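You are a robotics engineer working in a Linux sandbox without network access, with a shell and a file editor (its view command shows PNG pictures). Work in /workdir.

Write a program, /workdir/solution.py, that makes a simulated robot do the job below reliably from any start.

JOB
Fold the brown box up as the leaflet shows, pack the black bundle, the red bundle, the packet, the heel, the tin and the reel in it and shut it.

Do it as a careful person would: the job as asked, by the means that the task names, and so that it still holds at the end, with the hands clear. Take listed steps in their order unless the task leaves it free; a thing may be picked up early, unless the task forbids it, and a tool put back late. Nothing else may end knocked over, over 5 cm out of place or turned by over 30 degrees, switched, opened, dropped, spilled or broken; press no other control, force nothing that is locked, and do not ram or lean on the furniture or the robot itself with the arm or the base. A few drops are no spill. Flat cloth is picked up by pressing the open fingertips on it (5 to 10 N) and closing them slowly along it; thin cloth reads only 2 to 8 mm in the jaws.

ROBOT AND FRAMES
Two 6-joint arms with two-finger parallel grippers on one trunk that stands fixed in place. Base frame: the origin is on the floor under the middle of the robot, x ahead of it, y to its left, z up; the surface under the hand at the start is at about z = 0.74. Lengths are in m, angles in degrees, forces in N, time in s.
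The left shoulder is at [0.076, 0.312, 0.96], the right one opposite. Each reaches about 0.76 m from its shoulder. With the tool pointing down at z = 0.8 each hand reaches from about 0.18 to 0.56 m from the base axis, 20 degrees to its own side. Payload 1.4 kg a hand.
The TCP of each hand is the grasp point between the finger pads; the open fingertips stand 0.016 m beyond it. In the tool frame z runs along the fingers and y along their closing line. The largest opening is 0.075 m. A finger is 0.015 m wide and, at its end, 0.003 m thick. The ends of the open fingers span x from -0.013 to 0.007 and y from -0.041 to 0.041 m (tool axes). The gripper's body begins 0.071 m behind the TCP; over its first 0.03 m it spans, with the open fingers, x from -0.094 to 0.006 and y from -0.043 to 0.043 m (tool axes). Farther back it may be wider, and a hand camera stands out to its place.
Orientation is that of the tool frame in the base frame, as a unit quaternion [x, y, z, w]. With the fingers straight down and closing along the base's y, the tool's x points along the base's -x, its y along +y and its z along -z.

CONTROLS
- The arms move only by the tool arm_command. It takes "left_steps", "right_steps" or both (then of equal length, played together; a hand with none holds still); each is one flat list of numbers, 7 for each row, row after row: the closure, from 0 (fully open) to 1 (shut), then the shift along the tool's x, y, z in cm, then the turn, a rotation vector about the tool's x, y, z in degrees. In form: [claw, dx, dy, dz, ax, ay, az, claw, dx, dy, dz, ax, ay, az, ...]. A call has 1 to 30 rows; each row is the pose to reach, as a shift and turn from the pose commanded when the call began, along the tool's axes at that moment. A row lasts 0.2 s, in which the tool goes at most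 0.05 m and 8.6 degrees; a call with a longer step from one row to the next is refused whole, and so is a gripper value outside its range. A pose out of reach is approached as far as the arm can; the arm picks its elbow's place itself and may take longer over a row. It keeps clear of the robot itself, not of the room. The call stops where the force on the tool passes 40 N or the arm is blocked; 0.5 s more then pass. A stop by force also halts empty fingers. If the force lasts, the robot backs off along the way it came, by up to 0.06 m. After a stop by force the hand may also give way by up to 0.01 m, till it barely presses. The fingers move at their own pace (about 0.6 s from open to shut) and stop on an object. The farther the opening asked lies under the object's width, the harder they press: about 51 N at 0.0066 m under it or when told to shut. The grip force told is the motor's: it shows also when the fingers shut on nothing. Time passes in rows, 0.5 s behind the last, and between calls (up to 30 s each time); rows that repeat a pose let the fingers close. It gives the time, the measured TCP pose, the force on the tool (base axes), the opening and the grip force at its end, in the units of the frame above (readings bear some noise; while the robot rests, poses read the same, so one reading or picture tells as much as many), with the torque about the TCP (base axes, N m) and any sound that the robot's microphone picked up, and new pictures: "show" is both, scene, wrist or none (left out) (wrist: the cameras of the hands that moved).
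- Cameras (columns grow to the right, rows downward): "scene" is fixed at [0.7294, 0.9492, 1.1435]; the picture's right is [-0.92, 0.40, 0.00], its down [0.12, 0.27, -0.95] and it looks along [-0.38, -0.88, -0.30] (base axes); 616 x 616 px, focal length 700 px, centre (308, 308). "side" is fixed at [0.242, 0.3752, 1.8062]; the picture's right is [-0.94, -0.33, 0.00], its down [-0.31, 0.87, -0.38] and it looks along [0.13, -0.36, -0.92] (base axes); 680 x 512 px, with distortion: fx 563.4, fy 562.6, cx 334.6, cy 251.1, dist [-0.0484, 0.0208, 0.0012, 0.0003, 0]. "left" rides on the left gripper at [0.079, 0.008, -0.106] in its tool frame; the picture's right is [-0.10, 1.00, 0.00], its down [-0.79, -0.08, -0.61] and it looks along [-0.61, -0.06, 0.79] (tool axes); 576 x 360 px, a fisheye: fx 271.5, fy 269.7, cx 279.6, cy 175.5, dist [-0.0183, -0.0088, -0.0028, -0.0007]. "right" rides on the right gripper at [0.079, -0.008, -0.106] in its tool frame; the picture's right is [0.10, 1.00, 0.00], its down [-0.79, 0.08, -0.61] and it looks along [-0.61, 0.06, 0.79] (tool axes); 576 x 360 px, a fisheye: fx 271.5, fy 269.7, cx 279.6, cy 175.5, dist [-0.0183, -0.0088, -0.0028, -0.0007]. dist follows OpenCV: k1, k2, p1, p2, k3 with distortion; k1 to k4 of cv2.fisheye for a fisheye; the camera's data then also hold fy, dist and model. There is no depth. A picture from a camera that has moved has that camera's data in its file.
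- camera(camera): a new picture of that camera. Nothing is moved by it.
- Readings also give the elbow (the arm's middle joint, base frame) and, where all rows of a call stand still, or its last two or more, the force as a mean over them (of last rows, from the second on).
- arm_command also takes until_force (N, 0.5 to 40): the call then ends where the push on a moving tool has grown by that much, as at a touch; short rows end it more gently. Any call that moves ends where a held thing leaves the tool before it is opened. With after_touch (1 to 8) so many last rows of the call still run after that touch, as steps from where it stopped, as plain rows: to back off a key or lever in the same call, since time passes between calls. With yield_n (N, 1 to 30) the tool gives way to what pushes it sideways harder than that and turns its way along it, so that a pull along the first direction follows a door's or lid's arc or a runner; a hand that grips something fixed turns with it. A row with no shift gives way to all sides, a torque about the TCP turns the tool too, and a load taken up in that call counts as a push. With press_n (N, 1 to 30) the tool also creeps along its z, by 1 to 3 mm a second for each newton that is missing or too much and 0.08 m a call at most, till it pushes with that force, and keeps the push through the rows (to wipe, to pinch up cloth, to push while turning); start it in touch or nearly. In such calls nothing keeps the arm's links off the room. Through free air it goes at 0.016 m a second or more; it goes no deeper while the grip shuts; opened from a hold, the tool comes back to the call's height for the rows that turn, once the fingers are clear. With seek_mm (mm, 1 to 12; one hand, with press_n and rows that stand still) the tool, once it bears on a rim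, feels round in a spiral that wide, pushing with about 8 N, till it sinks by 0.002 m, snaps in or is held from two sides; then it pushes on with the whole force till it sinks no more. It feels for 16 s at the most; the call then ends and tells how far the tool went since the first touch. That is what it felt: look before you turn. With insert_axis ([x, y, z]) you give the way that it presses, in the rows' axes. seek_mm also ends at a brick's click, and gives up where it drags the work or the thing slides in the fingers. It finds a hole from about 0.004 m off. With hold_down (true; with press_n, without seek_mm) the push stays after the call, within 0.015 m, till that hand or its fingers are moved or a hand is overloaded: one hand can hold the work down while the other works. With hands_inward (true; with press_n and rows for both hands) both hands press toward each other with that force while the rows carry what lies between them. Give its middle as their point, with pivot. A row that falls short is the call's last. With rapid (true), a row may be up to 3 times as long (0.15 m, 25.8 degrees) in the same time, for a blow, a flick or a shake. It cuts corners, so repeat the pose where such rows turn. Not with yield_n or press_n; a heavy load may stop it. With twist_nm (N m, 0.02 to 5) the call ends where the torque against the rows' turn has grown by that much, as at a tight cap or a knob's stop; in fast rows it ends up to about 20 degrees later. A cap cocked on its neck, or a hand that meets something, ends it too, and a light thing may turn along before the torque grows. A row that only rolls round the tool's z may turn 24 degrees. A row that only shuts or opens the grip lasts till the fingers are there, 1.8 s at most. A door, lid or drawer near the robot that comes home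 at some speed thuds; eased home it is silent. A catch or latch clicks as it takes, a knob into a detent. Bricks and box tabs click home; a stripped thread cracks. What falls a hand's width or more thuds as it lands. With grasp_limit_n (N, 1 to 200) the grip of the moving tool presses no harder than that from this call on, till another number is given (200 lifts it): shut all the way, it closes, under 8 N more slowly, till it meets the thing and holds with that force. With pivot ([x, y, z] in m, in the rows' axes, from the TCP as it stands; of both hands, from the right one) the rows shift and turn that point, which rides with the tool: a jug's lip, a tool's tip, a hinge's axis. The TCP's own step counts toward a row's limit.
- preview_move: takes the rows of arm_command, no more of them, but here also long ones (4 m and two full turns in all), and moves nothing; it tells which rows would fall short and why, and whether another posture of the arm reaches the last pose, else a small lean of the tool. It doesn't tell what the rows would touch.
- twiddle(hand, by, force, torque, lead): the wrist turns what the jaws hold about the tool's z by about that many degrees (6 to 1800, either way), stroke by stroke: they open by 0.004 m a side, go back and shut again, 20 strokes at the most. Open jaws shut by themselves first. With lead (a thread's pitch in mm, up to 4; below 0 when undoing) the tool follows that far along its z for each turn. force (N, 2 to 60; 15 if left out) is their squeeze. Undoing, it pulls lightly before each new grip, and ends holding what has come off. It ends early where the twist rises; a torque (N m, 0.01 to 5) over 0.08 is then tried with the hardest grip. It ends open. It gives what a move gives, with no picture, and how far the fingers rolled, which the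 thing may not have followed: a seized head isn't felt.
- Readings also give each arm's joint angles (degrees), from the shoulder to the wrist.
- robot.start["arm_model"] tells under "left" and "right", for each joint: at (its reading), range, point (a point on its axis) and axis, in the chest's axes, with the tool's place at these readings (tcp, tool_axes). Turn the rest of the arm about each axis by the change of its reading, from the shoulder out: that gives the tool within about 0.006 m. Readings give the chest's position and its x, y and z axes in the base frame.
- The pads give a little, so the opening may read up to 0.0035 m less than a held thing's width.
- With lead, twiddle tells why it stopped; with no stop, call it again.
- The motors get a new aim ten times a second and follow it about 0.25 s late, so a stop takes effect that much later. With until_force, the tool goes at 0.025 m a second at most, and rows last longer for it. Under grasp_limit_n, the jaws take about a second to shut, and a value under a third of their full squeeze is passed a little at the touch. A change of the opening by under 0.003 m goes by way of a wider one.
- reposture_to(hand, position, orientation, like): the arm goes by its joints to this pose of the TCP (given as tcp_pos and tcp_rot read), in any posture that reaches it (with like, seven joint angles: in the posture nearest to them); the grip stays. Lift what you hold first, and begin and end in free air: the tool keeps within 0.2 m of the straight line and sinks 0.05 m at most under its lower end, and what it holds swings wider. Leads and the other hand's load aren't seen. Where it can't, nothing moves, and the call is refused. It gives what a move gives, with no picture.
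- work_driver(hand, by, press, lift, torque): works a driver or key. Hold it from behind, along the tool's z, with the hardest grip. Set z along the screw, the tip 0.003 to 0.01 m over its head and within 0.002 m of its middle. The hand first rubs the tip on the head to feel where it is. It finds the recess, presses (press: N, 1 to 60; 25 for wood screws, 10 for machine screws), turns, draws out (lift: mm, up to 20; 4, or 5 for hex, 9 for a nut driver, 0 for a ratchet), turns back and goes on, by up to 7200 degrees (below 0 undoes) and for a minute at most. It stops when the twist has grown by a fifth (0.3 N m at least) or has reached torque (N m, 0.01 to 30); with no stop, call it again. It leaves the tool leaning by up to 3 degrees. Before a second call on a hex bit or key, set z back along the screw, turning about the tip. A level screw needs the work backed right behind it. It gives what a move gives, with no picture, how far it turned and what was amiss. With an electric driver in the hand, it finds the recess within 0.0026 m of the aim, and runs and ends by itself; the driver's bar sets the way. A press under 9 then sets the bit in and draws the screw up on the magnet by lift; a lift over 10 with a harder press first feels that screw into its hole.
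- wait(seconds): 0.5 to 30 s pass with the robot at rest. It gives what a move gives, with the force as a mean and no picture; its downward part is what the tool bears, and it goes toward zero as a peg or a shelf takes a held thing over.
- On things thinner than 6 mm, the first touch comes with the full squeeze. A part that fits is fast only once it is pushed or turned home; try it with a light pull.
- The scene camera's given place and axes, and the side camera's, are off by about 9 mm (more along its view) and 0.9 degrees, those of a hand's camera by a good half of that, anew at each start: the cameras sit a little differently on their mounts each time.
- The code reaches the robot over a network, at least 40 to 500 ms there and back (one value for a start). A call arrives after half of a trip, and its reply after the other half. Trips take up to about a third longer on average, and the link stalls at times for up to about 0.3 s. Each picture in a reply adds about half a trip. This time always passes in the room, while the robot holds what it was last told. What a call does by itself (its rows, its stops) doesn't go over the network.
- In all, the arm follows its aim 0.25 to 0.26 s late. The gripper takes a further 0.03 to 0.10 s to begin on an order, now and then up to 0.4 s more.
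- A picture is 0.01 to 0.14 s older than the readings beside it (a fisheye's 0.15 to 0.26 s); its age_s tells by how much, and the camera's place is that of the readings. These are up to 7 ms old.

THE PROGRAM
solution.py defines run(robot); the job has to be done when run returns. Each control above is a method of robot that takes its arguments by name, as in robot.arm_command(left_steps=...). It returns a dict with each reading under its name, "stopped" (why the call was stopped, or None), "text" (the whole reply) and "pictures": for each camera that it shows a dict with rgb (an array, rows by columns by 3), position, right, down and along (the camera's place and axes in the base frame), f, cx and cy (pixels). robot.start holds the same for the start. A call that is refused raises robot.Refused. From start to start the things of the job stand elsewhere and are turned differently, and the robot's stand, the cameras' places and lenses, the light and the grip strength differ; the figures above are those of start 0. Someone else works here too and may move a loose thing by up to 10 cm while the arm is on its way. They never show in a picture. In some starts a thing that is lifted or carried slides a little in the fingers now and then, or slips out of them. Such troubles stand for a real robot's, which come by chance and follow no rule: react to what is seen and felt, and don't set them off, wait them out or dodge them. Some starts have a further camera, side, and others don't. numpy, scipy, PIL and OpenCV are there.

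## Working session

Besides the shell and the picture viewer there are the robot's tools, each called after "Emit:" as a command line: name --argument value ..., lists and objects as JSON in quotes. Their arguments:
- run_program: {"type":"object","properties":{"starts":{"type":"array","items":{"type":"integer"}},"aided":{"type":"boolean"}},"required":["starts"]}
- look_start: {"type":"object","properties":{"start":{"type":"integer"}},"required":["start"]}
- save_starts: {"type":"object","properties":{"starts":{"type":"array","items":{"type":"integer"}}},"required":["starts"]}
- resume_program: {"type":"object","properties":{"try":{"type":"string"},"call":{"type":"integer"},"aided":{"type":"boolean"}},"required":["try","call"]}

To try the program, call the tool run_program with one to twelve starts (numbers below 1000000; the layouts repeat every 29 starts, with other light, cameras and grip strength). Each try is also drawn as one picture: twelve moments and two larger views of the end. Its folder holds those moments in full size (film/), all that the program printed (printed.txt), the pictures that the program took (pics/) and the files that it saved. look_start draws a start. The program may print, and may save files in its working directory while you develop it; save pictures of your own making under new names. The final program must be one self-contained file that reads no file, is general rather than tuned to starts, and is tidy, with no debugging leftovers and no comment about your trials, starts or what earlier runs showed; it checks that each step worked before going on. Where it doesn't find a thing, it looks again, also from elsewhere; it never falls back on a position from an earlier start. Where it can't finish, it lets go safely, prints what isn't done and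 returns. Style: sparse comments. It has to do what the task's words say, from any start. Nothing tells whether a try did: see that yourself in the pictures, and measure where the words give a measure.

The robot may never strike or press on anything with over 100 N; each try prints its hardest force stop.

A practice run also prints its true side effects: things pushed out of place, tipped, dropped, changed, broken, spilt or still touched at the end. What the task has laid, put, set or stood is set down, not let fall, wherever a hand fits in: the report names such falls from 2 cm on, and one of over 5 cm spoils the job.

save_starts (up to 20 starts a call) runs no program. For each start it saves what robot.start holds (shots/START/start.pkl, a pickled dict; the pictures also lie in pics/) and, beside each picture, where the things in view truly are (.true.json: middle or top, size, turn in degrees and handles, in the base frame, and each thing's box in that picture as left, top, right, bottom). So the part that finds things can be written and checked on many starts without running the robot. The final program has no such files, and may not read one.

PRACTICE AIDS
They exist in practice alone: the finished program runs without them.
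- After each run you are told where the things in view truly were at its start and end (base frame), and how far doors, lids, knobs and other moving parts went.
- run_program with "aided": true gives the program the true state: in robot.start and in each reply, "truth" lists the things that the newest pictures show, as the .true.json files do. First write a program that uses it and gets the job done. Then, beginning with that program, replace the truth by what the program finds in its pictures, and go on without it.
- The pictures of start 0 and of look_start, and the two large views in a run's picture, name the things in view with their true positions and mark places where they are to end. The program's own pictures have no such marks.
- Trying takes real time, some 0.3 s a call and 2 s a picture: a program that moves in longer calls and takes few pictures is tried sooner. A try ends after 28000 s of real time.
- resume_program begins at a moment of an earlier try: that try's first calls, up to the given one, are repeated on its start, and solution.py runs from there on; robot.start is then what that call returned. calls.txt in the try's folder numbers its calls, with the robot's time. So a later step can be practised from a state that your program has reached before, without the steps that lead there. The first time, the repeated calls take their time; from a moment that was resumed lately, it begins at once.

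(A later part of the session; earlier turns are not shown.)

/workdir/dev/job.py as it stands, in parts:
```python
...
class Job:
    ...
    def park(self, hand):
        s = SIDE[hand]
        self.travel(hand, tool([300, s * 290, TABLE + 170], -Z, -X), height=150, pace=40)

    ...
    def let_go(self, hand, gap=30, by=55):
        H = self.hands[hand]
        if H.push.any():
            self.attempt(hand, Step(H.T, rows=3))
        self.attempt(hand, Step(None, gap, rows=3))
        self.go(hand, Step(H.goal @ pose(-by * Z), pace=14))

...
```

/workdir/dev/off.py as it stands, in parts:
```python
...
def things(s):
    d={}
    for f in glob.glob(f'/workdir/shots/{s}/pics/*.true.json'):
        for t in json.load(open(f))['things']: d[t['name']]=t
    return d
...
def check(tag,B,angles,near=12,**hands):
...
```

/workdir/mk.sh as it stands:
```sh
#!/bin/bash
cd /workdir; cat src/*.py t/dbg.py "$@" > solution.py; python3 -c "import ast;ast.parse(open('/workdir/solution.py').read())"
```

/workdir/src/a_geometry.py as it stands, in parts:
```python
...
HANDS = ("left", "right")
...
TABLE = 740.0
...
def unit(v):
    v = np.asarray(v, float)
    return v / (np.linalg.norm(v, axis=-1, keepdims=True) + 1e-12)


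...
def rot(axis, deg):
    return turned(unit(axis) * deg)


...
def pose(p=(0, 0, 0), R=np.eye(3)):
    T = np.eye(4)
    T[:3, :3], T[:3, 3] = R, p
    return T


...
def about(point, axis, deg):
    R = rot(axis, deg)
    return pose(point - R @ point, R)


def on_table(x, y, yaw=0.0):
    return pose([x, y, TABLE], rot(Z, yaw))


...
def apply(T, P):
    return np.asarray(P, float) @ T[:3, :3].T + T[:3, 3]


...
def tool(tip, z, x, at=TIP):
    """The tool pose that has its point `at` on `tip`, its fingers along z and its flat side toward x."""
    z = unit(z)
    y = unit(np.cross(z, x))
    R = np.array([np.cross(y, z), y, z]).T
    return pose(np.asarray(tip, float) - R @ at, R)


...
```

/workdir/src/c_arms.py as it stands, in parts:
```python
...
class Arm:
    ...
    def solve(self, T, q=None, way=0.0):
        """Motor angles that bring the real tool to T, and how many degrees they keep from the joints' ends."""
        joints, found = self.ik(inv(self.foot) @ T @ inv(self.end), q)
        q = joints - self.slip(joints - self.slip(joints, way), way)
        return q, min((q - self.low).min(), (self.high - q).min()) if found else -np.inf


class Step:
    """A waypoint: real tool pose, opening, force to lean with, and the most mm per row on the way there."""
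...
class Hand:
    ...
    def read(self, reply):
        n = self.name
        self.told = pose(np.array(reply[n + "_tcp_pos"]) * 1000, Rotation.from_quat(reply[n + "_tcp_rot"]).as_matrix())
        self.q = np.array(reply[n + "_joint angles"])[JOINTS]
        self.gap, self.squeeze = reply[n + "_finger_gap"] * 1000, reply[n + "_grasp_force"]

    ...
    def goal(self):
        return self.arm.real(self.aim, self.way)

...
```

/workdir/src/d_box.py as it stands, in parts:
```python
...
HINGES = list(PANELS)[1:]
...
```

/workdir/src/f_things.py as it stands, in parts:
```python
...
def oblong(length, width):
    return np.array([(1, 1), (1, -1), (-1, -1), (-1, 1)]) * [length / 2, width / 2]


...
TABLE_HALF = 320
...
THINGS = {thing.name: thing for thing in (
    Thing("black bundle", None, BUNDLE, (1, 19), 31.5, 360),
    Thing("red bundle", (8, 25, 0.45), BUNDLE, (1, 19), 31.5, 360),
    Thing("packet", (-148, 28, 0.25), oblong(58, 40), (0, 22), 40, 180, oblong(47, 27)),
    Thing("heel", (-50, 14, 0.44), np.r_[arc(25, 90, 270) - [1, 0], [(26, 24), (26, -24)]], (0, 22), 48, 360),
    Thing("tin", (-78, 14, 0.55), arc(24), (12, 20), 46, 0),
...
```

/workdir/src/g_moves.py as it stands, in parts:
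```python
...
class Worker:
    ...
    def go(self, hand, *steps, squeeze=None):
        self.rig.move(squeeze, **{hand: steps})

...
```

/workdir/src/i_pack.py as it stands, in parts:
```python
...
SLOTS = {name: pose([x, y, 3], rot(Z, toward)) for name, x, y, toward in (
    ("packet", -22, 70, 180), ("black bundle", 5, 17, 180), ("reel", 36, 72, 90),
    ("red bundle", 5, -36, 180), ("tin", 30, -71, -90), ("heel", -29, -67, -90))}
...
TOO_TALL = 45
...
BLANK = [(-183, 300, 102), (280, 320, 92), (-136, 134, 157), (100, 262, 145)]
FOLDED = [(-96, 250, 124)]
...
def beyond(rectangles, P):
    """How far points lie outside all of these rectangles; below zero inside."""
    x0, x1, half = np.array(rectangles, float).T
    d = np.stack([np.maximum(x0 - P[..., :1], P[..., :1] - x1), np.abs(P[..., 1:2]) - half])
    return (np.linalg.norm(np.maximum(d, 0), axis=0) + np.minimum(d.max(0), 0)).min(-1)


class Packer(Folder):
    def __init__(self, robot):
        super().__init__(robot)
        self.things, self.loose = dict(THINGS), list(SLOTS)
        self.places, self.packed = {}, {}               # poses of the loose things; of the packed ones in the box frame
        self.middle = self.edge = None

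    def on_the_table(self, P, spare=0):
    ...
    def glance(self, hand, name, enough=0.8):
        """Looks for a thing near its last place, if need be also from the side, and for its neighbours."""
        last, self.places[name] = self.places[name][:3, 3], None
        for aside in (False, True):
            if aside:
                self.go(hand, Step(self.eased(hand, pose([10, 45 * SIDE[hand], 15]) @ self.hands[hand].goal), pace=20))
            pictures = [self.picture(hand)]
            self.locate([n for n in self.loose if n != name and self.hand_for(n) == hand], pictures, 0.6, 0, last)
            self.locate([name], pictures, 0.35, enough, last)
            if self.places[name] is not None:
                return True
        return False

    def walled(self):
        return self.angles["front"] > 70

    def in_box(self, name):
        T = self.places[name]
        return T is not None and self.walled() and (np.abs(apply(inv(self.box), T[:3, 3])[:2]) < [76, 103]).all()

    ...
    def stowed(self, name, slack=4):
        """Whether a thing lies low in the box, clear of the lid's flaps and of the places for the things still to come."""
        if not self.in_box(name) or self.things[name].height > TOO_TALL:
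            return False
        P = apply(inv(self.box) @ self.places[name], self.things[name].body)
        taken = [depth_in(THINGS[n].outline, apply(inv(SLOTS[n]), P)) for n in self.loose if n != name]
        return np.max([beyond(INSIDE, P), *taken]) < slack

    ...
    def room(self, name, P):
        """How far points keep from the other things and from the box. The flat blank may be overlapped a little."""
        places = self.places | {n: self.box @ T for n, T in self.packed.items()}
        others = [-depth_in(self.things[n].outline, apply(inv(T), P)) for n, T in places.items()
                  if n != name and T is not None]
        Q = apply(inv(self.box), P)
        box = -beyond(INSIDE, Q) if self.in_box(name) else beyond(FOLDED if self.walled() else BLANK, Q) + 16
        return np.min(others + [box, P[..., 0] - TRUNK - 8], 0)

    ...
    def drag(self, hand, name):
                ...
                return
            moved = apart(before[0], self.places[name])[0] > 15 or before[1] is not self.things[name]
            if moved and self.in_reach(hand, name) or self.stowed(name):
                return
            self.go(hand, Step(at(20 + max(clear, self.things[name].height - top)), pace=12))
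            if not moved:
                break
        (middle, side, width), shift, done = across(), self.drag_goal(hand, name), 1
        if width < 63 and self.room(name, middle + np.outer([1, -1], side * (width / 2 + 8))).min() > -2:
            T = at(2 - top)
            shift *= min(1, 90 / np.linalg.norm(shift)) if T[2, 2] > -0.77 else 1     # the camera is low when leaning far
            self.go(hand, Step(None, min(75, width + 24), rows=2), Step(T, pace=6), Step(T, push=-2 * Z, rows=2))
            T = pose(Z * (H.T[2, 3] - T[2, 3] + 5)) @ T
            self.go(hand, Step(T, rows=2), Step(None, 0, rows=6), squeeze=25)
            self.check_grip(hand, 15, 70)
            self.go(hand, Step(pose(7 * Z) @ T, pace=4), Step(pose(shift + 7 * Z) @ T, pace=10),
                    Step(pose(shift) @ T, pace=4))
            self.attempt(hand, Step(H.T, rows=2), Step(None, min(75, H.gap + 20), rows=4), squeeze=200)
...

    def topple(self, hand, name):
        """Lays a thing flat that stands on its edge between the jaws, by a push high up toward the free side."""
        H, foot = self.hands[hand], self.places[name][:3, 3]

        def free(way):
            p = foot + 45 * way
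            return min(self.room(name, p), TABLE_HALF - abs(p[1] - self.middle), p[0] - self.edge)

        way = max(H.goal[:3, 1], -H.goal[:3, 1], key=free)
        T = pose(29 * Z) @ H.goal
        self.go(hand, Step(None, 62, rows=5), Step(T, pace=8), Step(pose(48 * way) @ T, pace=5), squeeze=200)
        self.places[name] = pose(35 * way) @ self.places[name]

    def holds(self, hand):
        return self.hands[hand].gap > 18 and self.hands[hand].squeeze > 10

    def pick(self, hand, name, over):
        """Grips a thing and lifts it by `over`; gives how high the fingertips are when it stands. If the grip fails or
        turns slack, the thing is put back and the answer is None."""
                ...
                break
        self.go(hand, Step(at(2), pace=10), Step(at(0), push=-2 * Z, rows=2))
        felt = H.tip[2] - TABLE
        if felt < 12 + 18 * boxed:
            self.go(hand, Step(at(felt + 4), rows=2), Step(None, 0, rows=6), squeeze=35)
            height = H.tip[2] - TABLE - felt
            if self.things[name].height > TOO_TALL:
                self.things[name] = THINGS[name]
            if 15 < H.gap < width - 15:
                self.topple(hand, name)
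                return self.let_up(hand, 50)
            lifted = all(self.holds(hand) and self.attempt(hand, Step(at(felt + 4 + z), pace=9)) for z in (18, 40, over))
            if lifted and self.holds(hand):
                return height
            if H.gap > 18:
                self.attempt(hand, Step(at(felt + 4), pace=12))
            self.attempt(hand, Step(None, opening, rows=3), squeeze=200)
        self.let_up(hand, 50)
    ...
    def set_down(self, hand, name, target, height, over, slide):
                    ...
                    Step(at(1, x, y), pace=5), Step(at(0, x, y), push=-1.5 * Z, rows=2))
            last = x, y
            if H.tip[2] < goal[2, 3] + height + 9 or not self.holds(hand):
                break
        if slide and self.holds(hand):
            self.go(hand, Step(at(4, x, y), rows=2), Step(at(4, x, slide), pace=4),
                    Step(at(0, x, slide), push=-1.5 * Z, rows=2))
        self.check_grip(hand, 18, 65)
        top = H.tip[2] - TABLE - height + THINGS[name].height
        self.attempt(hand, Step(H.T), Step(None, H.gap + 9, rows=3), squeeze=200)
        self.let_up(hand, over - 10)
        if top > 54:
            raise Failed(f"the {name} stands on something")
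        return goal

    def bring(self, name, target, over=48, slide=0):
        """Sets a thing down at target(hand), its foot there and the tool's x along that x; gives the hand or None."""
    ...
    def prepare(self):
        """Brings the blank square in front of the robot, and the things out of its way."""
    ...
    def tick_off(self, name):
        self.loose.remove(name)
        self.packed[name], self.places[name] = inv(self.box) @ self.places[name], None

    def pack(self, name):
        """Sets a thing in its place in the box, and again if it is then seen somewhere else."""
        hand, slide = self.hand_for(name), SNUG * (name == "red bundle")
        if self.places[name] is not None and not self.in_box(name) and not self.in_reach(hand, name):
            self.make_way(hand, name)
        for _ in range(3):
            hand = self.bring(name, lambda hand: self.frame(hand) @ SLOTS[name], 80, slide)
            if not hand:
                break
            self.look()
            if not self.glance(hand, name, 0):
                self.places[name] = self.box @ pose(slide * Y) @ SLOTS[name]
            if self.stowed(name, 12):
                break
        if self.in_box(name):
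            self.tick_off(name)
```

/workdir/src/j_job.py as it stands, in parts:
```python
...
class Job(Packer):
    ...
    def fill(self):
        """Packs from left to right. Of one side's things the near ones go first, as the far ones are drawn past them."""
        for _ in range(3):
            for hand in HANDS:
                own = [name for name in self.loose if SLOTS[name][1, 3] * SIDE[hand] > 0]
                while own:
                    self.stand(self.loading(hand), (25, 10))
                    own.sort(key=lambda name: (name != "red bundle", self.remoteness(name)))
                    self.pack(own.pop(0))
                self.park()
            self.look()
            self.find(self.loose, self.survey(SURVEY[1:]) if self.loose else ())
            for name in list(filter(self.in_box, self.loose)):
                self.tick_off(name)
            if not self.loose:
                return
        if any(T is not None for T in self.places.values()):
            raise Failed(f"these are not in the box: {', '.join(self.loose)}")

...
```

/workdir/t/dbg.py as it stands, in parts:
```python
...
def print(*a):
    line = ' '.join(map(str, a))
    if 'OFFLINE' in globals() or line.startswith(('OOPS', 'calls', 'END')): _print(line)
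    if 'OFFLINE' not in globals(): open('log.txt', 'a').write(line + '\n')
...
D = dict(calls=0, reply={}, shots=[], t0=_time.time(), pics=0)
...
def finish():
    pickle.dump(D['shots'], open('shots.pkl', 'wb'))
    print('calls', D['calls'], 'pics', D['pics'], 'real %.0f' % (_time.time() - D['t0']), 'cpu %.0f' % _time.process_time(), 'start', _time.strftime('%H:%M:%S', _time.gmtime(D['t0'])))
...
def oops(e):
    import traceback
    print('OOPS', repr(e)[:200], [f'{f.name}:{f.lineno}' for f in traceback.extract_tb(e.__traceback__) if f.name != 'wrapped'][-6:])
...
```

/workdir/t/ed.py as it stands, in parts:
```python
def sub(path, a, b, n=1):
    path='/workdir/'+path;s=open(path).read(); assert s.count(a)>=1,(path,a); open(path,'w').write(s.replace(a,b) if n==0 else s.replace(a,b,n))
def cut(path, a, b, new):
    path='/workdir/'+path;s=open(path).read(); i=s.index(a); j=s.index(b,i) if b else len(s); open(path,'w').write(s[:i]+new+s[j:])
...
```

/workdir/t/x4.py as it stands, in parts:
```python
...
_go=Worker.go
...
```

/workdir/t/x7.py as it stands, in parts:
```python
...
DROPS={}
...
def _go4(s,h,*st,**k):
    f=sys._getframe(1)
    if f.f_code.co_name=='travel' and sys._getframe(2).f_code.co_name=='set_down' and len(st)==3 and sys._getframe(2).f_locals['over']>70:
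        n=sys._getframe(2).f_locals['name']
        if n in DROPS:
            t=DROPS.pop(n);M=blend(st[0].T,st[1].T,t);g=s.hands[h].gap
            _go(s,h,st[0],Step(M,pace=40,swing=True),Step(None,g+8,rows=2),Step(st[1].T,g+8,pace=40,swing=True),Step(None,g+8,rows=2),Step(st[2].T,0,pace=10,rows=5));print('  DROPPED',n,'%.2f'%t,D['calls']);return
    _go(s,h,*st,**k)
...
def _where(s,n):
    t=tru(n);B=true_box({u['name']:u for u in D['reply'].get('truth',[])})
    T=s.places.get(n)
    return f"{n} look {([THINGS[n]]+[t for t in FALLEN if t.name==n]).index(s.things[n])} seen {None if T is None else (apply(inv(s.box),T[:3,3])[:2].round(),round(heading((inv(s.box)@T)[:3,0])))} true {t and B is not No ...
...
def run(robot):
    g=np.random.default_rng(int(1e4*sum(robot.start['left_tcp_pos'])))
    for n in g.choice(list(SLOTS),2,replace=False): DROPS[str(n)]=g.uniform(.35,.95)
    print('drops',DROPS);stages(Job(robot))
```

```bash
cd /workdir; cp -r src keep/src_100; cat > /tmp/e.py <<'E'
exec(open('/workdir/t/ed.py').read())
sub(I,'''        self.middle = self.edge = None
''','''        self.missed = {}                                # where a thing was seen from afar but not from close by
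        self.middle = self.edge = None
''')
sub(I,'''        last, self.places[name] = self.places[name][:3, 3], None
''','''        T, last, self.places[name] = self.places[name], self.places[name][:3, 3], None
''')
sub(I,'''                return True
        return False

    def walled''','''                return True
        if np.linalg.norm(self.missed.pop(name, 0) - last) < 25:
            self.places[name] = T
        else:
            self.missed[name] = last
        return self.places[name] is not None

    def walled''')
sub(I,'''beyond(FOLDED if self.walled() else BLANK, Q) + 16''','''beyond(FOLDED, Q) + 4 if self.walled() else beyond(BLANK, Q) + 16''')
sub(I,'''        if width < 63 and self.room(name, middle + np.outer([1, -1], side * (width / 2 + 8))).min() > -2:
''','''        jaws = middle + oblong(24, width + 18) @ [np.cross(side, Z), side]
        if width < 63 and self.room(name, jaws).min() > -2:
''')
cut(I,'''    def topple(''','''    def holds(''','''    def topple(self, hand, name):
        """Lays a thing flat that is gripped standing on its edge: tips it toward the free side and lets it sink."""
        H, foot = self.hands[hand], self.places[name][:3, 3]

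        def tipped(way, deg):
            return pose(0.12 * deg * Z) @ about(foot + 11 * way, np.cross(Z, way), deg) @ H.goal

        def free(way):
            p = foot + 45 * way
            return min(self.room(name, p), TABLE_HALF - abs(p[1] - self.middle), p[0] - self.edge - 20,
                       10 * H.arm.solve(tipped(way, 36))[1])

        way = max(H.goal[:3, 1], -H.goal[:3, 1], key=free)
        self.go(hand, *[Step(tipped(way, deg), pace=6) for deg in (12, 24, 36)], squeeze=200)
        self.let_go(hand, H.gap + 8, 60)
        self.places[name] = pose(35 * way) @ self.places[name]

''')
sub(I,'''            if 15 < H.gap < width - 15:
''','''            if width > TOO_TALL and 15 < H.gap < width - 15:
''')
sub(I,'''height + THINGS[name].height
''','''height + self.things[name].height
''')
sub(I,'''        if self.in_box(name):
            self.tick_off(name)''','''        if self.stowed(name, 12):
            self.tick_off(name)''')
sub(J,'''        for _ in range(3):
            for hand in HANDS:
                own''','''        for slack in (12, 20, 40):
            for hand in HANDS:
                own''')
sub(J,'''            for name in list(filter(self.in_box, self.loose)):
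''','''            for name in [name for name in self.loose if self.stowed(name, slack)]:
''')
E
python3 /tmp/e.py; cat t/ed.py; grep -n "def topple" -A20 src/i_pack.py | tail -6; sed -n 85,290p src/c_arms.py
```

```text
def sub(path, a, b, n=1):
    path='/workdir/'+path;s=open(path).read(); assert s.count(a)>=1,(path,a); open(path,'w').write(s.replace(a,b) if n==0 else s.replace(a,b,n))
def cut(path, a, b, new):
    path='/workdir/'+path;s=open(path).read(); i=s.index(a); j=s.index(b,i) if b else len(s); open(path,'w').write(s[:i]+new+s[j:])
G,H,I,J='src/g_moves.py','src/h_fold.py','src/i_pack.py','src/j_job.py'
224-        self.places[name] = pose(35 * way) @ self.places[name]
225-
226-    def holds(self, hand):
227-        return self.hands[hand].gap > 18 and self.hands[hand].squeeze > 10
228-
229-    def pick(self, hand, name, over):
class Hand:
    def __init__(self, name, start):
        self.name = name
        self.arm = Arm(start["arm_model"][name], np.array(start["chest position"]))
        self.read(start)
        self.settle()
        self.way, self.astray = np.zeros(6), False
        self.claw = float(np.clip(1 - self.gap / 75, 0, 1))
        self.mount = inv(self.told) @ Picture(start["pictures"][name]).T

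    def read(self, reply):
        n = self.name
        self.told = pose(np.array(reply[n + "_tcp_pos"]) * 1000, Rotation.from_quat(reply[n + "_tcp_rot"]).as_matrix())
        self.q = np.array(reply[n + "_joint angles"])[JOINTS]
        self.gap, self.squeeze = reply[n + "_finger_gap"] * 1000, reply[n + "_grasp_force"]

    def settle(self):
        """Takes the measured pose as the commanded one, as the robot does after a stop."""
        self.sent, self.aim, self.at = self.told, self.q, self.q
        self.lead, self.push, self.moved = np.zeros(6), np.zeros(3), False

    def fell_short(self, at_the_end):
        """Estimates the pose that the robot has commanded in place of one out of reach."""
        self.sent, self.astray = self.told @ inv(self.arm.fk(self.aim)) @ self.sent if at_the_end else self.told, True
        if at_the_end:
            self.aim = self.q

    @property
    def T(self):
        return self.arm.real(self.q, self.way)

    @property
    def goal(self):
        return self.arm.real(self.aim, self.way)

    @property
    def tip(self):
        return apply(self.T, TIP)

    def give(self, direction):
        """How many mm the tip yields for each newton along this direction."""
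        lever = self.arm.jacobian(self.q)[1][:3].T @ direction
        return lever @ np.radians(lever / 1000 / GAIN)

    def flex(self, q):
        return self.arm.jacobian(q)[1][:3].T @ self.push / 1000 / GAIN

    def rows(self, step):
        """Commands for one waypoint, led by the joints' friction and by the force asked."""
        arm = self.arm
        if step.T is None and step.push.any() and not self.moved:
            self.aim = self.q
        self.moved = True
        A, push, first, out = self.goal, self.push, self.aim, []
        B = A if step.T is None else step.T
        self.claw = self.claw if step.gap is None else 1 - step.gap / 75
        far, turn = apart(A, B)
        count = max(step.rows, int(np.ceil(max(far / step.pace, turn / min(7.0, step.pace)))))
        if step.swing:
            last, room = arm.solve(B, None, self.way)
            count = max(count, int(np.abs(last - first).max() / 8) + 1)
        for t in np.arange(1, count + 1) / count:
            q, room = (first + t * (last - first), room) if step.swing else arm.solve(blend(A, B, t), self.aim, self.way)
            if room < -6:
                raise Failed(f"the {self.name} arm cannot reach {B[:3, 3].round()}")
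            way = np.clip(self.way + (q - self.aim) / 0.7, -1, 1)
            q = np.clip(q - arm.slip(q, way) + arm.slip(q, self.way), arm.low, arm.high)
            self.aim, self.way, self.push = q, way, push + t * (step.push - push)
            q = q + self.flex(q)
            moving = np.abs(q - self.at) > 0.15
            self.lead, self.at = np.where(moving, np.sign(q - self.at), self.lead), np.where(moving, q, self.at)
            command = np.clip(q + STICK * self.lead - SAG, arm.low + [0.5, 0.5, -3.5, 0.5, 0.5, 0.5], arm.high - 0.5)
            out.append((arm.fk(command), self.claw))
        return out


class Rig:
    def __init__(self, robot):
        self.robot = robot
        self.hands = {n: Hand(n, robot.start) for n in HANDS}
        self.clicks, self.still = 0, True

    def call(self, control, **args):
        self.still = control == "camera"
        try:
            reply = getattr(self.robot, control)(**args)
        except self.robot.Refused as refusal:
            raise Failed(f"the robot refused a move: {refusal}")
        self.clicks += sum(line.count("click") for line in reply.get("text", "").split("\n") if "heard" in line)
        if "left_tcp_pos" in reply:
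            for hand in self.hands.values():
                hand.read(reply)
        return reply

    def picture(self, name):
        if not self.still:
            time.sleep(0.25)
        hand = self.hands[name]
        picture = Picture(self.call("camera", camera=name)["pictures"][name])
        picture.hand, picture.q, picture.way, picture.gap = name, hand.q, hand.way, hand.gap
        return self.locate(picture)

    def locate(self, picture):
        """Places the camera of a picture by the arm's model."""
        hand = self.hands[picture.hand]
        T = hand.arm.real(picture.q, picture.way)
        picture.T, picture.tip = T @ hand.mount, apply(T, TIP)
        return picture

    def plan(self, plans):
        """Rows for lists of Steps, one list for each hand named, in step with each other."""
        tracks = {n: [] for n in plans}
        for hand in map(self.hands.get, plans):
            hand.at, hand.moved = hand.q + hand.flex(hand.q), False
        for i in range(max(map(len, plans.values()))):
            for n, plan in plans.items():
                if i < len(plan):
                    tracks[n] += self.hands[n].rows(plan[i])
            longest = max(map(len, tracks.values()))
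            for track in tracks.values():
                track += track[-1:] * (longest - len(track))
        return [dict(zip(tracks, row)) for row in zip(*tracks.values())]

    def move(self, squeeze=None, **plans):
        hands = [self.hands[n] for n in plans]
        before = [dict(vars(hand)) for hand in hands]
        try:
            rows = self.plan(plans)
        except Failed:
            for hand, state in zip(hands, before):
                vars(hand).update(state)
            raise
        self.play(rows, squeeze)
        for _ in range(3):
            before = [hand.q for hand in hands]
            if not any(np.abs(hand.q - hand.aim).max() > 4 and not hand.push.any() for hand in hands):
                break
            self.play(rows[-1:] * 2)
            if max(np.abs(hand.q - q).max() for hand, q in zip(hands, before)) < 1:
                break

    def spread(self, rows):
        """The rows with more between them wherever a step would be too long."""
        last, out = {n: self.hands[n].sent for n in rows[0]}, []
        for row in rows:
            parts = 1 + int(max(max(far / 48, turn / 8.3) for n in row for far, turn in [apart(last[n], row[n][0])]))
            out += [{n: (blend(last[n], T, k / parts), claw) for n, (T, claw) in row.items()} for k in range(1, parts + 1)]
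            last = {n: row[n][0] for n in row}
        return out

    def play(self, rows, squeeze=None):
        """Sends rows. A call that ends only because card came loose from the jaws is taken up where it ended."""
        rows, patience = self.spread(rows), 3
        while rows:
            held = {n: (hand.sent, hand.claw) for n, hand in self.hands.items()}
            reply = self.send(rows[:30], squeeze)
            stop = str(reply["stopped"] or "")
            if "left the tool" in stop and patience:
                for hand in self.hands.values():
                    hand.sent = hand.told
                done = min([int(row) for row in re.findall(r"row (\d+)", stop)] + [len(rows), 30]) - 1
                rows, patience = self.spread([held | row for row in rows[done:]]), patience - 1
                continue
            if stop:
                self.halt(stop, rows[0])
            for name, why in re.findall(r"(left|right) hand out of reach(.*)", reply["text"]):
                self.hands[name].fell_short(len(rows) <= 30)
                if any(float(far) > 0.02 for far in re.findall(r"short by ([\d.]+) m", why)):
                    raise Stopped(f"the {name} arm fell short")
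            rows = self.spread(rows[30:]) if rows[30:] else []

    def halt(self, why, moving=()):
        """A stop takes the load off both hands; one that was only holding the work presses again."""
        idle = {n: [Step(push=hand.push, rows=2)] for n, hand in self.hands.items() if n not in moving and hand.push.any()}
        for hand in self.hands.values():
            hand.settle()
        if idle and moving:
            self.move(**idle)
        raise Stopped(why)

    def wait(self, seconds):
        stop = self.call("wait", seconds=seconds)["stopped"]
        if stop:
            self.halt(stop)

    def resync(self, name):
        """Rows are relative, so a command that the robot has altered is given anew as an absolute pose."""
        hand = self.hands[name]
        if hand.astray or np.abs(hand.q - hand.aim).max() > 1.6:
            self.call("reposture_to", hand=name, position=list(hand.sent[:3, 3] / 1000), like=list(np.insert(hand.q, 2, 0)),
                      orientation=list(Rotation.from_matrix(hand.sent[:3, :3]).as_quat()))
            hand.astray = False

    def send(self, rows, squeeze):
        args = {} if squeeze is None else {"grasp_limit_n": squeeze}
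        for n in rows[0]:
            back = inv(self.hands[n].sent)
            args[n + "_steps"] = [float(v) for row in rows for D in [back @ row[n][0]]
                                  for v in (row[n][1], *D[:3, 3] / 10, *rotvec(D))]
        reply = self.call("arm_command", **args)
        for n in rows[0]:
            self.hands[n].sent = rows[-1][n][0]
        return reply
```

```bash
cd /workdir; cat > /tmp/e.py <<'E'
exec(open('/workdir/t/ed.py').read())
sub(I,'''for deg in (12, 24, 36)], squeeze=200)
        self.let_go(hand, H.gap + 8, 60)
''','''for deg in (12, 24, 36)])
        self.go(hand, Step(None, H.gap + 8, rows=3), Step(H.goal @ pose(-60 * Z), pace=8), squeeze=200)
''')
sub('t/x7.py','''        if n in DROPS:
''','''        if DROPS.get(n)=='edge':
            DROPS.pop(n);Hd=s.hands[h];g=Hd.gap;p=apply(Hd.goal,[0,0,6]);q=np.array([400,s.middle-215,TABLE+52]);out=unit((q-Hd.arm.points[0])*[1,1,0])
            c=[tool(q,rot(np.cross(out,Z),72)@-Z,k*np.cross(out,Z),np.array([0,0,6.])) for k in (1,-1)];M=max(c,key=lambda M:Hd.arm.solve(M)[1])
            _go(s,h,st[0],Step(pose(70*Z)@M,pace=25,swing=True),Step(M,pace=10),Step(None,75,rows=3),Step(M@pose(-50*Z),pace=25),Step(pose(80*Z)@M@pose(-50*Z),0,pace=25,rows=4));print('  DROPPED on edge',n,D['calls']);return
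        if n in DROPS:
''')
sub('t/x7.py','''    for n in g.choice(list(SLOTS),2,replace=False): DROPS[str(n)]=g.uniform(.35,.95)
''','''    DROPS[str(g.choice(list(SLOTS)[:4]))]=g.uniform(.1,.9)
    if g.random()<.6: DROPS[str(g.choice(['heel','tin']))]='edge'
''')
E
python3 /tmp/e.py; ./mk.sh t/x4.py t/x7.py; timeout 300 python3 t/d3.py "[(355,-30)]" 2>&1 | tail -3; timeout 250 python3 t/d4.py "range(0,29,4)" 2>&1 | tail -9 | cut -c1-200
python3 - <<'E'
exec(open('/workdir/t/off.py').read())
Hd=HH['right']
for m in (-40,0,40):
  q=np.array([400,m-215,TABLE+52]);out=unit((q-Hd.arm.points[0])*[1,1,0])
  for k in (1,-1):
    M=tool(q,rot(np.cross(out,Z),72)@-Z,k*np.cross(out,Z),np.array([0,0,6.]))
    print(m,k,[round(Hd.arm.solve(T)[1]) if np.isfinite(Hd.arm.solve(T)[1]) else None for T in (M,pose(70*Z)@M,M@pose(-50*Z))])
  check('x',on_table(405,0,-0),dict.fromkeys(HINGES,0.),right=(M,75))
E
```

```text
FAILED close the lid does not stay shut
355 -30 {'r:shift_box<flap_in': (5, 5)}
0 bla>370,290 | B P [reel G141 r184] R tin>400,-240 [red  G91 r30] R T [heel G65 r118] H
4 tin>440,-191 | P [reel G56 r32] R [blac F85 r168] B [red  F32 r43] R T [heel G139 r128] H
8 ree>292,297 red>302,-198 bla>412,290 | R B [pack G141 r189] P R T [heel G64 r71] H
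12 pac>450,198 | B P [reel G160 r115] R R [heel G57 r64] H [tin G160 r151] T
16 hee>360,-247 | B [pack F36 r57] P [reel G112 r152] R R H T
20 [blac F61 r20] bla>270,198 ree>510,191 pac>430,240 | B P R tin>300,-262 [red  F141 r25] R T H
24 red>300,-198 [heel G186 r-16] hee>470,-240 | B P [reel G107 r206] R R H [tin G39 r68] T
28 ree>280,247 [blac F19 r39] bla>400,240 red>390,-290 | R B P R [tin G33 r47] T [heel G131 r108] H
-40 1 [-32, -6, -51]
-40 -1 [-32, -6, -51]
x | R room -32 q[  -6.   64.  164. -120.   77.   86.] finger-table 12 wrist-PLATE 0
0 1 [-29, -4, -47]
0 -1 [-29, -4, -47]
x | R room -29 q[   1.   62.  163. -117.   77.   86.] finger-table 12 wrist-PLATE 0
40 1 [-24, -1, -41]
40 -1 [-24, -1, -41]
x | R room -24 q[   8.   60.  161. -112.   78.   86.] finger-table 12 wrist-PLATE 0
```

```bash
cd /workdir; python3 - <<'E'
exec(open('/workdir/t/off.py').read())
Hd=HH['right']
for x in (440,480,520,560):
 for hd in (-60,-30,0,30,60):
  r=[]
  for k in (1,-1):
    v=[]
    for m in (-40,40):
      q=np.array([x,m-215,TABLE+52]);out=rot(Z,hd)@X
      M=tool(q,rot(np.cross(out,Z),68)@-Z,k*np.cross(out,Z),np.array([0,0,6.]))
      v+=[Hd.arm.solve(T)[1] for T in (M,pose(70*Z)@M,M@pose(-40*Z))]
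    r.append(round(max(-99,min(v))))
  print(x,hd,r,end=' | ')
 print()
E
```

```text
Traceback (most recent call last):
  File "<stdin>", line 13, in <module>
TypeError: print() got an unexpected keyword argument 'end'
```

```bash
cd /workdir; python3 - <<'E'
exec(open('/workdir/t/off.py').read())
Hd=HH['right']
for x in (440,480,520,560):
 s=''
 for hd in (-60,-30,0,30,60):
  r=[]
  for k in (1,-1):
    v=[]
    for m in (-40,40):
      q=np.array([x,m-215,TABLE+52]);out=rot(Z,hd)@X
      M=tool(q,rot(np.cross(out,Z),68)@-Z,k*np.cross(out,Z),np.array([0,0,6.]))
      v+=[Hd.arm.solve(T)[1] for T in (M,pose(70*Z)@M,M@pose(-40*Z))]
    r.append(round(max(-99,min(v))))
  s+=f'{x} {hd} {r} | '
 sys.stdout.write(s+'\n')
E
```

```text
440 -60 [7, -58] | 440 -30 [23, -26] | 440 0 [-9, -20] | 440 30 [-13, 2] | 440 60 [-44, 21] | 
480 -60 [6, -57] | 480 -30 [25, -17] | 480 0 [1, -6] | 480 30 [-1, 12] | 480 60 [-37, 21] | 
520 -60 [-5, -60] | 520 -30 [27, -10] | 520 0 [9, 5] | 520 30 [9, 20] | 520 60 [-32, 22] | 
560 -60 [-99, -57] | 560 -30 [30, -6] | 560 0 [17, 13] | 560 30 [14, 27] | 560 60 [-28, 23] | 
```

```bash
cd /workdir; cat > /tmp/e.py <<'E'
exec(open('/workdir/t/ed.py').read())
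cut('t/x7.py',"            DROPS.pop(n);Hd","            _go(s,h,st[0],Step(pose(70","""            DROPS.pop(n);Hd=s.hands[h];out=rot(Z,-30)@X;C=np.array([(x,s.middle-y,TABLE+52) for x in range(440,541,10) for y in range(150,260,10)]);q=C[(np.minimum(s.room(n,C),70)-.03*C[:,0]).argmax()]
            M=tool(q,rot(np.cross(out,Z),72)@-Z,np.cross(out,Z),np.array([0,0,6.]))
""")
sub('t/x7.py',"    if g.random()<.6: DROPS[str(g.choice(['heel','tin']))]='edge'\n","")
sub('t/x7.py',"Step(None,75,rows=3),Step(M@pose(-50*Z),pace=25)","Step(None,g+7,rows=3),Step(M@pose(-50*Z),pace=25)")
E
python3 /tmp/e.py; cat > t/x9.py <<'E'
def run(robot):
    j=Job(robot)
    try:
        j.prepare()
        for n in sorted(('heel','tin'),key=j.remoteness):
            for k in range(2):
                DROPS[n]='edge';C=np.array([(x,j.middle-y,TABLE) for x in range(320,400,10) for y in range(60,290,10)]);box=j.box;j.box=pose([0,900,0])@box
                q=C[j.room(n,C).argmax()];j.box=box
                print('BRING',n,j.bring(n,lambda h:on_table(q[0],q[1],180),80),_where(j,n))
        j.park()
    except Exception as e: oops(e)
    finish()
E
./mk.sh t/x4.py t/x7.py t/x9.py
```

```text
(no output)
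```

Emit:
run_program --starts '[14,16,0,12]' --aided true

```text
start 14: the program ran to its end; ended at 262 s after 142 calls; force stops 0; side effects: fb wax is still touched; picture: runs/101_start14/film.png
truly, at the start (base frame, m): brown box middle [0.372, -0.05, 0.741], turned -87.0 degrees; black bundle middle [0.31, 0.175, 0.75], turned 49.0 degrees; brown box inside top [0.373, -0.049, 0.743], turned -87.0 degrees; red bundle middle [0.593, -0.351, 0.75], turned 178.0 degrees; packet middle [0.531, 0.132, 0.751], turned 16.0 degrees; heel middle [0.513, -0.257, 0.751], turned 14.0 degrees; tin middle [0.375, -0.325, 0.75], turned 39.0 degrees; reel middle [0.673, 0.118, 0.755], turned 134.0 degrees; yellow duster middle [0.323, -0.677, 0.74]; brown box right front ear middle [0.275, -0.187, 0.741], turned to -0.0 degrees (shut 90.0, open 0.0); brown box right side middle [0.38, -0.18, 0.741], turned to 0.0 degrees (shut 90.0, open 0.0); brown box left front ear middle [0.259, 0.075, 0.741], turned to -0.0 degrees (shut 90.0, open 0.0); brown box left side middle [0.364, 0.081, 0.741], turned to 0.0 degrees (shut 90.0, open 0.0); grey heel lift middle [0.592, 0.63, 0.744], turned -94.0 degrees
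truly, at the end (base frame, m): brown box middle [0.358, -0.024, 0.742], turned -89.0 degrees; black bundle middle [0.299, 0.196, 0.75], turned 20.0 degrees; brown box inside top [0.359, -0.024, 0.743], turned -89.0 degrees; red bundle middle [0.593, -0.351, 0.75], turned 178.0 degrees; packet middle [0.512, 0.194, 0.751], turned 0.0 degrees; heel middle [0.513, -0.257, 0.751], turned 14.0 degrees; tin middle [0.374, -0.326, 0.831], turned 39.0 degrees; reel middle [0.673, 0.118, 0.755], turned 134.0 degrees; brown box right side middle [0.36, -0.156, 0.742], turned to 0.0 degrees (shut 90.0, open 0.0); brown box right back ear middle [0.463, -0.153, 0.742], turned to 0.0 degrees (shut 90.0, open 0.0); brown box right front ear middle [0.255, -0.157, 0.742], turned to 0.0 degrees (shut 90.0, open 0.0); brown box right lid wing middle [0.565, -0.141, 0.742], turned to 0.0 degrees (shut 90.0, open 0.0); brown box left side middle [0.355, 0.107, 0.742], turned to -0.0 degrees (shut 90.0, open 0.0); brown box left front ear middle [0.25, 0.105, 0.742], turned to 0.0 degrees (shut 90.0, open 0.0); brown box left back ear middle [0.458, 0.108, 0.741], turned to 0.0 degrees (shut 90.0, open 0.0); brown box back wall middle [0.461, -0.022, 0.742], turned to 0.0 degrees (shut 90.0, open 0.0)
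truly, parts that move: brown box right front ear turns from 90 (shut) to 0 (open) degrees: -0 at the start, -0 to -0 on the way, 0 at the end; brown box right side turns from 90 (shut) to 0 (open) degrees: 0 at the start, 0 to 0 on the way, 0 at the end; brown box left front ear turns from 90 (shut) to 0 (open) degrees: -0 at the start, -0 to -0 on the way, 0 at the end; brown box left side turns from 90 (shut) to 0 (open) degrees: 0 at the start, 0 to 0 on the way, -0 at the end; brown box front wall turns from 90 (shut) to 0 (open) degrees: -0 at the start, -0 to -0 on the way, -0 at the end; brown box wall top turns from 90 (shut) to 0 (open) degrees: -0 at the start, -0 to -0 on the way, 0 at the end; brown box right back ear turns from 90 (shut) to 0 (open) degrees: 0 at the start, 0 to 0 on the way, 0 at the end; brown box inner wall turns from 90 (shut) to 0 (open) degrees: -0 at the start, -0 to -0 on the way, -0 at the end
OOPS UnboundLocalError("cannot access local variable 'g' where it is not associated with a value") ['run:2483', 'bring:1894', 'set_down:1855', 'travel:1134', '_go4:2449']
calls 142 pics 60 real 244 cpu 17 start 14:56:56

start 16: the program ran to its end; ended at 197 s after 131 calls; force stops 0; side effects: fb heel is still touched; picture: runs/101_start16/film.png
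truly, at the start (base frame, m): brown box middle [0.378, 0.051, 0.741], turned -115.0 degrees; black bundle middle [0.308, 0.275, 0.75], turned 93.0 degrees; brown box inside top [0.38, 0.05, 0.743], turned -115.0 degrees; red bundle middle [0.253, -0.228, 0.75], turned 2.0 degrees; packet middle [0.546, 0.288, 0.751], turned -146.0 degrees; heel middle [0.356, -0.232, 0.751], turned 143.0 degrees; tin middle [0.466, -0.216, 0.75], turned 68.0 degrees; reel middle [0.622, 0.232, 0.755], turned -2.0 degrees; brown box front wall middle [0.284, 0.095, 0.741], turned to -0.0 degrees (shut 90.0, open 0.0); brown box wall top middle [0.259, 0.107, 0.741], turned to -0.0 degrees (shut 90.0, open 0.0); brown box inner wall middle [0.234, 0.118, 0.741], turned to -0.0 degrees (shut 90.0, open 0.0); brown box left front ear middle [0.339, 0.214, 0.741], turned to -0.0 degrees (shut 90.0, open 0.0); brown box left side middle [0.434, 0.169, 0.741], turned to 0.0 degrees (shut 90.0, open 0.0); brown box right side middle [0.322, -0.068, 0.741], turned to 0.0 degrees (shut 90.0, open 0.0); brown box right front ear middle [0.228, -0.023, 0.741], turned to -0.0 degrees (shut 90.0, open 0.0); brown box back wall middle [0.472, 0.007, 0.741], turned to -0.0 degrees (shut 90.0, open 0.0)
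truly, at the end (base frame, m): brown box middle [0.344, 0.03, 0.742], turned -92.0 degrees; black bundle middle [0.308, 0.275, 0.75], turned 93.0 degrees; brown box inside top [0.346, 0.03, 0.743], turned -92.0 degrees; red bundle middle [0.253, -0.228, 0.75], turned 2.0 degrees; packet middle [0.546, 0.288, 0.751], turned -146.0 degrees; heel middle [0.357, -0.245, 0.83], turned 90.0 degrees; tin middle [0.466, -0.216, 0.75], turned 68.0 degrees; reel middle [0.622, 0.232, 0.755], turned -2.0 degrees; brown box right side middle [0.339, -0.101, 0.741], turned to -0.0 degrees (shut 90.0, open 0.0); brown box right back ear middle [0.442, -0.105, 0.741], turned to -0.0 degrees (shut 90.0, open 0.0); brown box right front ear middle [0.234, -0.096, 0.742], turned to 0.0 degrees (shut 90.0, open 0.0); brown box right lid wing middle [0.545, -0.099, 0.742], turned to 0.0 degrees (shut 90.0, open 0.0); brown box left side middle [0.35, 0.161, 0.741], turned to -0.0 degrees (shut 90.0, open 0.0); brown box left front ear middle [0.245, 0.165, 0.742], turned to 0.0 degrees (shut 90.0, open 0.0); brown box back wall middle [0.448, 0.026, 0.742], turned to 0.0 degrees (shut 90.0, open 0.0); brown box left back ear middle [0.453, 0.157, 0.741], turned to -0.0 degrees (shut 90.0, open 0.0)
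truly, parts that move: brown box front wall turns from 90 (shut) to 0 (open) degrees: -0 at the start, -0 to -0 on the way, 0 at the end; brown box wall top turns from 90 (shut) to 0 (open) degrees: -0 at the start, -0 to -0 on the way, 0 at the end; brown box inner wall turns from 90 (shut) to 0 (open) degrees: -0 at the start, -0 to -0 on the way, -0 at the end; brown box left front ear turns from 90 (shut) to 0 (open) degrees: -0 at the start, -0 to -0 on the way, 0 at the end; brown box left side turns from 90 (shut) to 0 (open) degrees: 0 at the start, 0 to 0 on the way, -0 at the end; brown box right side turns from 90 (shut) to 0 (open) degrees: 0 at the start, 0 to 0 on the way, -0 at the end; brown box right front ear turns from 90 (shut) to 0 (open) degrees: -0 at the start, -0 to -0 on the way, 0 at the end; brown box back wall turns from 90 (shut) to 0 (open) degrees: -0 at the start, -0 to -0 on the way, 0 at the end
OOPS UnboundLocalError("cannot access local variable 'g' where it is not associated with a value") ['run:2483', 'bring:1894', 'set_down:1855', 'travel:1134', '_go4:2449']
calls 131 pics 60 real 206 cpu 17 start 14:57:01

start 0: the program ran to its end; ended at 185 s after 122 calls; force stops 0; side effects: fb wax is still touched; picture: runs/101_start0/film.png
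truly, at the start (base frame, m): brown box middle [0.304, 0.002, 0.741], turned -93.0 degrees; black bundle middle [0.366, 0.256, 0.75], turned 17.0 degrees; brown box inside top [0.306, 0.002, 0.743], turned -93.0 degrees; red bundle middle [0.257, -0.262, 0.75], turned -96.0 degrees; packet middle [0.507, 0.242, 0.751], turned 58.0 degrees; heel middle [0.569, -0.205, 0.751], turned -49.0 degrees; tin middle [0.361, -0.246, 0.75], turned -85.0 degrees; reel middle [0.651, 0.275, 0.755], turned 37.0 degrees; brown box right side middle [0.298, -0.129, 0.741], turned to 0.0 degrees (shut 90.0, open 0.0); brown box right front ear middle [0.193, -0.124, 0.741], turned to -0.0 degrees (shut 90.0, open 0.0); brown box right back ear middle [0.401, -0.134, 0.741], turned to 0.0 degrees (shut 90.0, open 0.0); brown box front wall middle [0.201, 0.007, 0.741], turned to -0.0 degrees (shut 90.0, open 0.0); brown box back wall middle [0.408, -0.003, 0.741], turned to -0.0 degrees (shut 90.0, open 0.0); brown box wall top middle [0.173, 0.008, 0.741], turned to -0.0 degrees (shut 90.0, open 0.0); brown box right lid wing middle [0.504, -0.129, 0.741], turned to 0.0 degrees (shut 90.0, open 0.0); brown box inner wall middle [0.145, 0.009, 0.741], turned to -0.0 degrees (shut 90.0, open 0.0)
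truly, at the end (base frame, m): brown box middle [0.357, 0.03, 0.742], turned -90.0 degrees; black bundle middle [0.369, 0.289, 0.75], turned 90.0 degrees; brown box inside top [0.359, 0.03, 0.743], turned -90.0 degrees; red bundle middle [0.257, -0.262, 0.75], turned -96.0 degrees; packet middle [0.507, 0.242, 0.751], turned 58.0 degrees; heel middle [0.569, -0.205, 0.751], turned -49.0 degrees; tin middle [0.361, -0.246, 0.828], turned -85.0 degrees; reel middle [0.651, 0.275, 0.755], turned 37.0 degrees; brown box right side middle [0.357, -0.101, 0.742], turned to -0.0 degrees (shut 90.0, open 0.0); brown box right back ear middle [0.46, -0.102, 0.741], turned to 0.0 degrees (shut 90.0, open 0.0); brown box right front ear middle [0.252, -0.101, 0.742], turned to 0.0 degrees (shut 90.0, open 0.0); brown box right lid wing middle [0.562, -0.092, 0.742], turned to 0.0 degrees (shut 90.0, open 0.0); brown box left side middle [0.358, 0.161, 0.742], turned to -0.0 degrees (shut 90.0, open 0.0); brown box left front ear middle [0.253, 0.161, 0.742], turned to 0.0 degrees (shut 90.0, open 0.0); brown box left back ear middle [0.461, 0.16, 0.742], turned to 0.0 degrees (shut 90.0, open 0.0); brown box back wall middle [0.461, 0.029, 0.742], turned to 0.0 degrees (shut 90.0, open 0.0)
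truly, parts that move: brown box right side turns from 90 (shut) to 0 (open) degrees: 0 at the start, 0 to 0 on the way, -0 at the end; brown box right front ear turns from 90 (shut) to 0 (open) degrees: -0 at the start, -0 to -0 on the way, 0 at the end; brown box right back ear turns from 90 (shut) to 0 (open) degrees: 0 at the start, -0.1 to 0 on the way, 0 at the end; brown box front wall turns from 90 (shut) to 0 (open) degrees: -0 at the start, -0 to -0 on the way, -0 at the end; brown box back wall turns from 90 (shut) to 0 (open) degrees: -0 at the start, -0 to -0 on the way, 0 at the end; brown box wall top turns from 90 (shut) to 0 (open) degrees: -0 at the start, -0 to -0 on the way, 0 at the end; brown box right lid wing turns from 90 (shut) to 0 (open) degrees: 0 at the start, 0 to 0 on the way, 0 at the end; brown box inner wall turns from 90 (shut) to 0 (open) degrees: -0 at the start, -0 to -0 on the way, -0 at the end
OOPS UnboundLocalError("cannot access local variable 'g' where it is not associated with a value") ['run:2483', 'bring:1894', 'set_down:1855', 'travel:1134', '_go4:2449']
calls 122 pics 58 real 191 cpu 16 start 14:56:59

start 12: the program ran to its end; ended at 185 s after 130 calls; force stops 0; side effects: fb heel is still touched; picture: runs/101_start12/film.png
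truly, at the start (base frame, m): brown box middle [0.421, -0.015, 0.741], turned -104.0 degrees; black bundle middle [0.346, 0.269, 0.75], turned 101.0 degrees; brown box inside top [0.423, -0.015, 0.743], turned -104.0 degrees; red bundle middle [0.406, -0.342, 0.75], turned 6.0 degrees; packet middle [0.383, 0.193, 0.751], turned -18.0 degrees; heel middle [0.567, -0.279, 0.751], turned 172.0 degrees; tin middle [0.67, -0.284, 0.75], turned -42.0 degrees; reel middle [0.65, 0.134, 0.755], turned 91.0 degrees; yellow duster middle [0.373, -0.626, 0.74]; brown box left front ear middle [0.351, 0.138, 0.741], turned to -0.0 degrees (shut 90.0, open 0.0); brown box right front ear middle [0.288, -0.116, 0.741], turned to -0.0 degrees (shut 90.0, open 0.0); brown box right side middle [0.389, -0.142, 0.741], turned to 0.0 degrees (shut 90.0, open 0.0)
truly, at the end (base frame, m): brown box middle [0.356, -0.016, 0.742], turned -93.0 degrees; black bundle middle [0.346, 0.269, 0.75], turned 101.0 degrees; brown box inside top [0.358, -0.016, 0.743], turned -93.0 degrees; red bundle middle [0.406, -0.342, 0.75], turned 6.0 degrees; packet middle [0.457, 0.2, 0.751], turned -1.0 degrees; heel middle [0.496, -0.281, 0.827], turned 168.0 degrees; tin middle [0.67, -0.284, 0.75], turned -42.0 degrees; reel middle [0.65, 0.134, 0.755], turned 91.0 degrees; brown box right back ear middle [0.453, -0.152, 0.741], turned to 0.0 degrees (shut 90.0, open 0.0); brown box right lid wing middle [0.555, -0.147, 0.742], turned to 0.0 degrees (shut 90.0, open 0.0); brown box right side middle [0.349, -0.147, 0.742], turned to -0.0 degrees (shut 90.0, open 0.0); brown box lid middle [0.558, -0.026, 0.741], turned to 0.0 degrees (shut 90.0, open 0.0); brown box back wall middle [0.46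, -0.021, 0.741], turned to 0.0 degrees (shut 90.0, open 0.0); brown box left side middle [0.363, 0.115, 0.742], turned to -0.0 degrees (shut 90.0, open 0.0); brown box left front ear middle [0.259, 0.121, 0.742], turned to 0.0 degrees (shut 90.0, open 0.0); brown box right front ear middle [0.245, -0.141, 0.742], turned to 0.0 degrees (shut 90.0, open 0.0)
truly, parts that move: brown box left front ear turns from 90 (shut) to 0 (open) degrees: -0 at the start, -0 to -0 on the way, 0 at the end; brown box right front ear turns from 90 (shut) to 0 (open) degrees: -0 at the start, -0 to -0 on the way, 0 at the end; brown box right side turns from 90 (shut) to 0 (open) degrees: 0 at the start, 0 to 0 on the way, -0 at the end; brown box left side turns from 90 (shut) to 0 (open) degrees: 0 at the start, 0 to 0 on the way, -0 at the end; brown box right back ear turns from 90 (shut) to 0 (open) degrees: 0 at the start, 0 to 0 on the way, 0 at the end; brown box inner wall turns from 90 (shut) to 0 (open) degrees: -0 at the start, -0 to -0 on the way, -0 at the end; brown box wall top turns from 90 (shut) to 0 (open) degrees: -0 at the start, -0 to -0 on the way, 0 at the end; brown box front wall turns from 90 (shut) to 0 (open) degrees: -0 at the start, -0 to -0 on the way, -0 at the end
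OOPS UnboundLocalError("cannot access local variable 'g' where it is not associated with a value") ['run:2483', 'bring:1894', 'set_down:1855', 'travel:1134', '_go4:2449']
calls 130 pics 59 real 195 cpu 17 start 14:57:01
```

```bash
cd /workdir; sed -i 's/DROPS.pop(n);Hd=s.hands\[h\];out=/DROPS.pop(n);Hd=s.hands[h];g=Hd.gap;out=/' t/x7.py; ./mk.sh t/x4.py t/x7.py t/x9.py; python3 -m pyflakes solution.py 2>/dev/null | grep -i undefined | head; cat t/x7.py | sed -n 4,16p | cut -c1-250
```

```text
def _go4(s,h,*st,**k):
    f=sys._getframe(1)
    if f.f_code.co_name=='travel' and sys._getframe(2).f_code.co_name=='set_down' and len(st)==3 and sys._getframe(2).f_locals['over']>70:
        n=sys._getframe(2).f_locals['name']
        if DROPS.get(n)=='edge':
            DROPS.pop(n);Hd=s.hands[h];g=Hd.gap;out=rot(Z,-30)@X;C=np.array([(x,s.middle-y,TABLE+52) for x in range(440,541,10) for y in range(150,260,10)]);q=C[(np.minimum(s.room(n,C),70)-.03*C[:,0]).argmax()]
            M=tool(q,rot(np.cross(out,Z),72)@-Z,np.cross(out,Z),np.array([0,0,6.]))
            _go(s,h,st[0],Step(pose(70*Z)@M,pace=25,swing=True),Step(M,pace=10),Step(None,g+7,rows=3),Step(M@pose(-50*Z),pace=25),Step(pose(80*Z)@M@pose(-50*Z),0,pace=25,rows=4));print('  DROPPED on edge',n,D['calls']);return
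        if n in DROPS:
            t=DROPS.pop(n);M=blend(st[0].T,st[1].T,t);g=s.hands[h].gap
            _go(s,h,st[0],Step(M,pace=40,swing=True),Step(None,g+8,rows=2),Step(st[1].T,g+8,pace=40,swing=True),Step(None,g+8,rows=2),Step(st[2].T,0,pace=10,rows=5));print('  DROPPED',n,'%.2f'%t,D['calls']);return
    _go(s,h,*st,**k)
Worker.go=_go4
```

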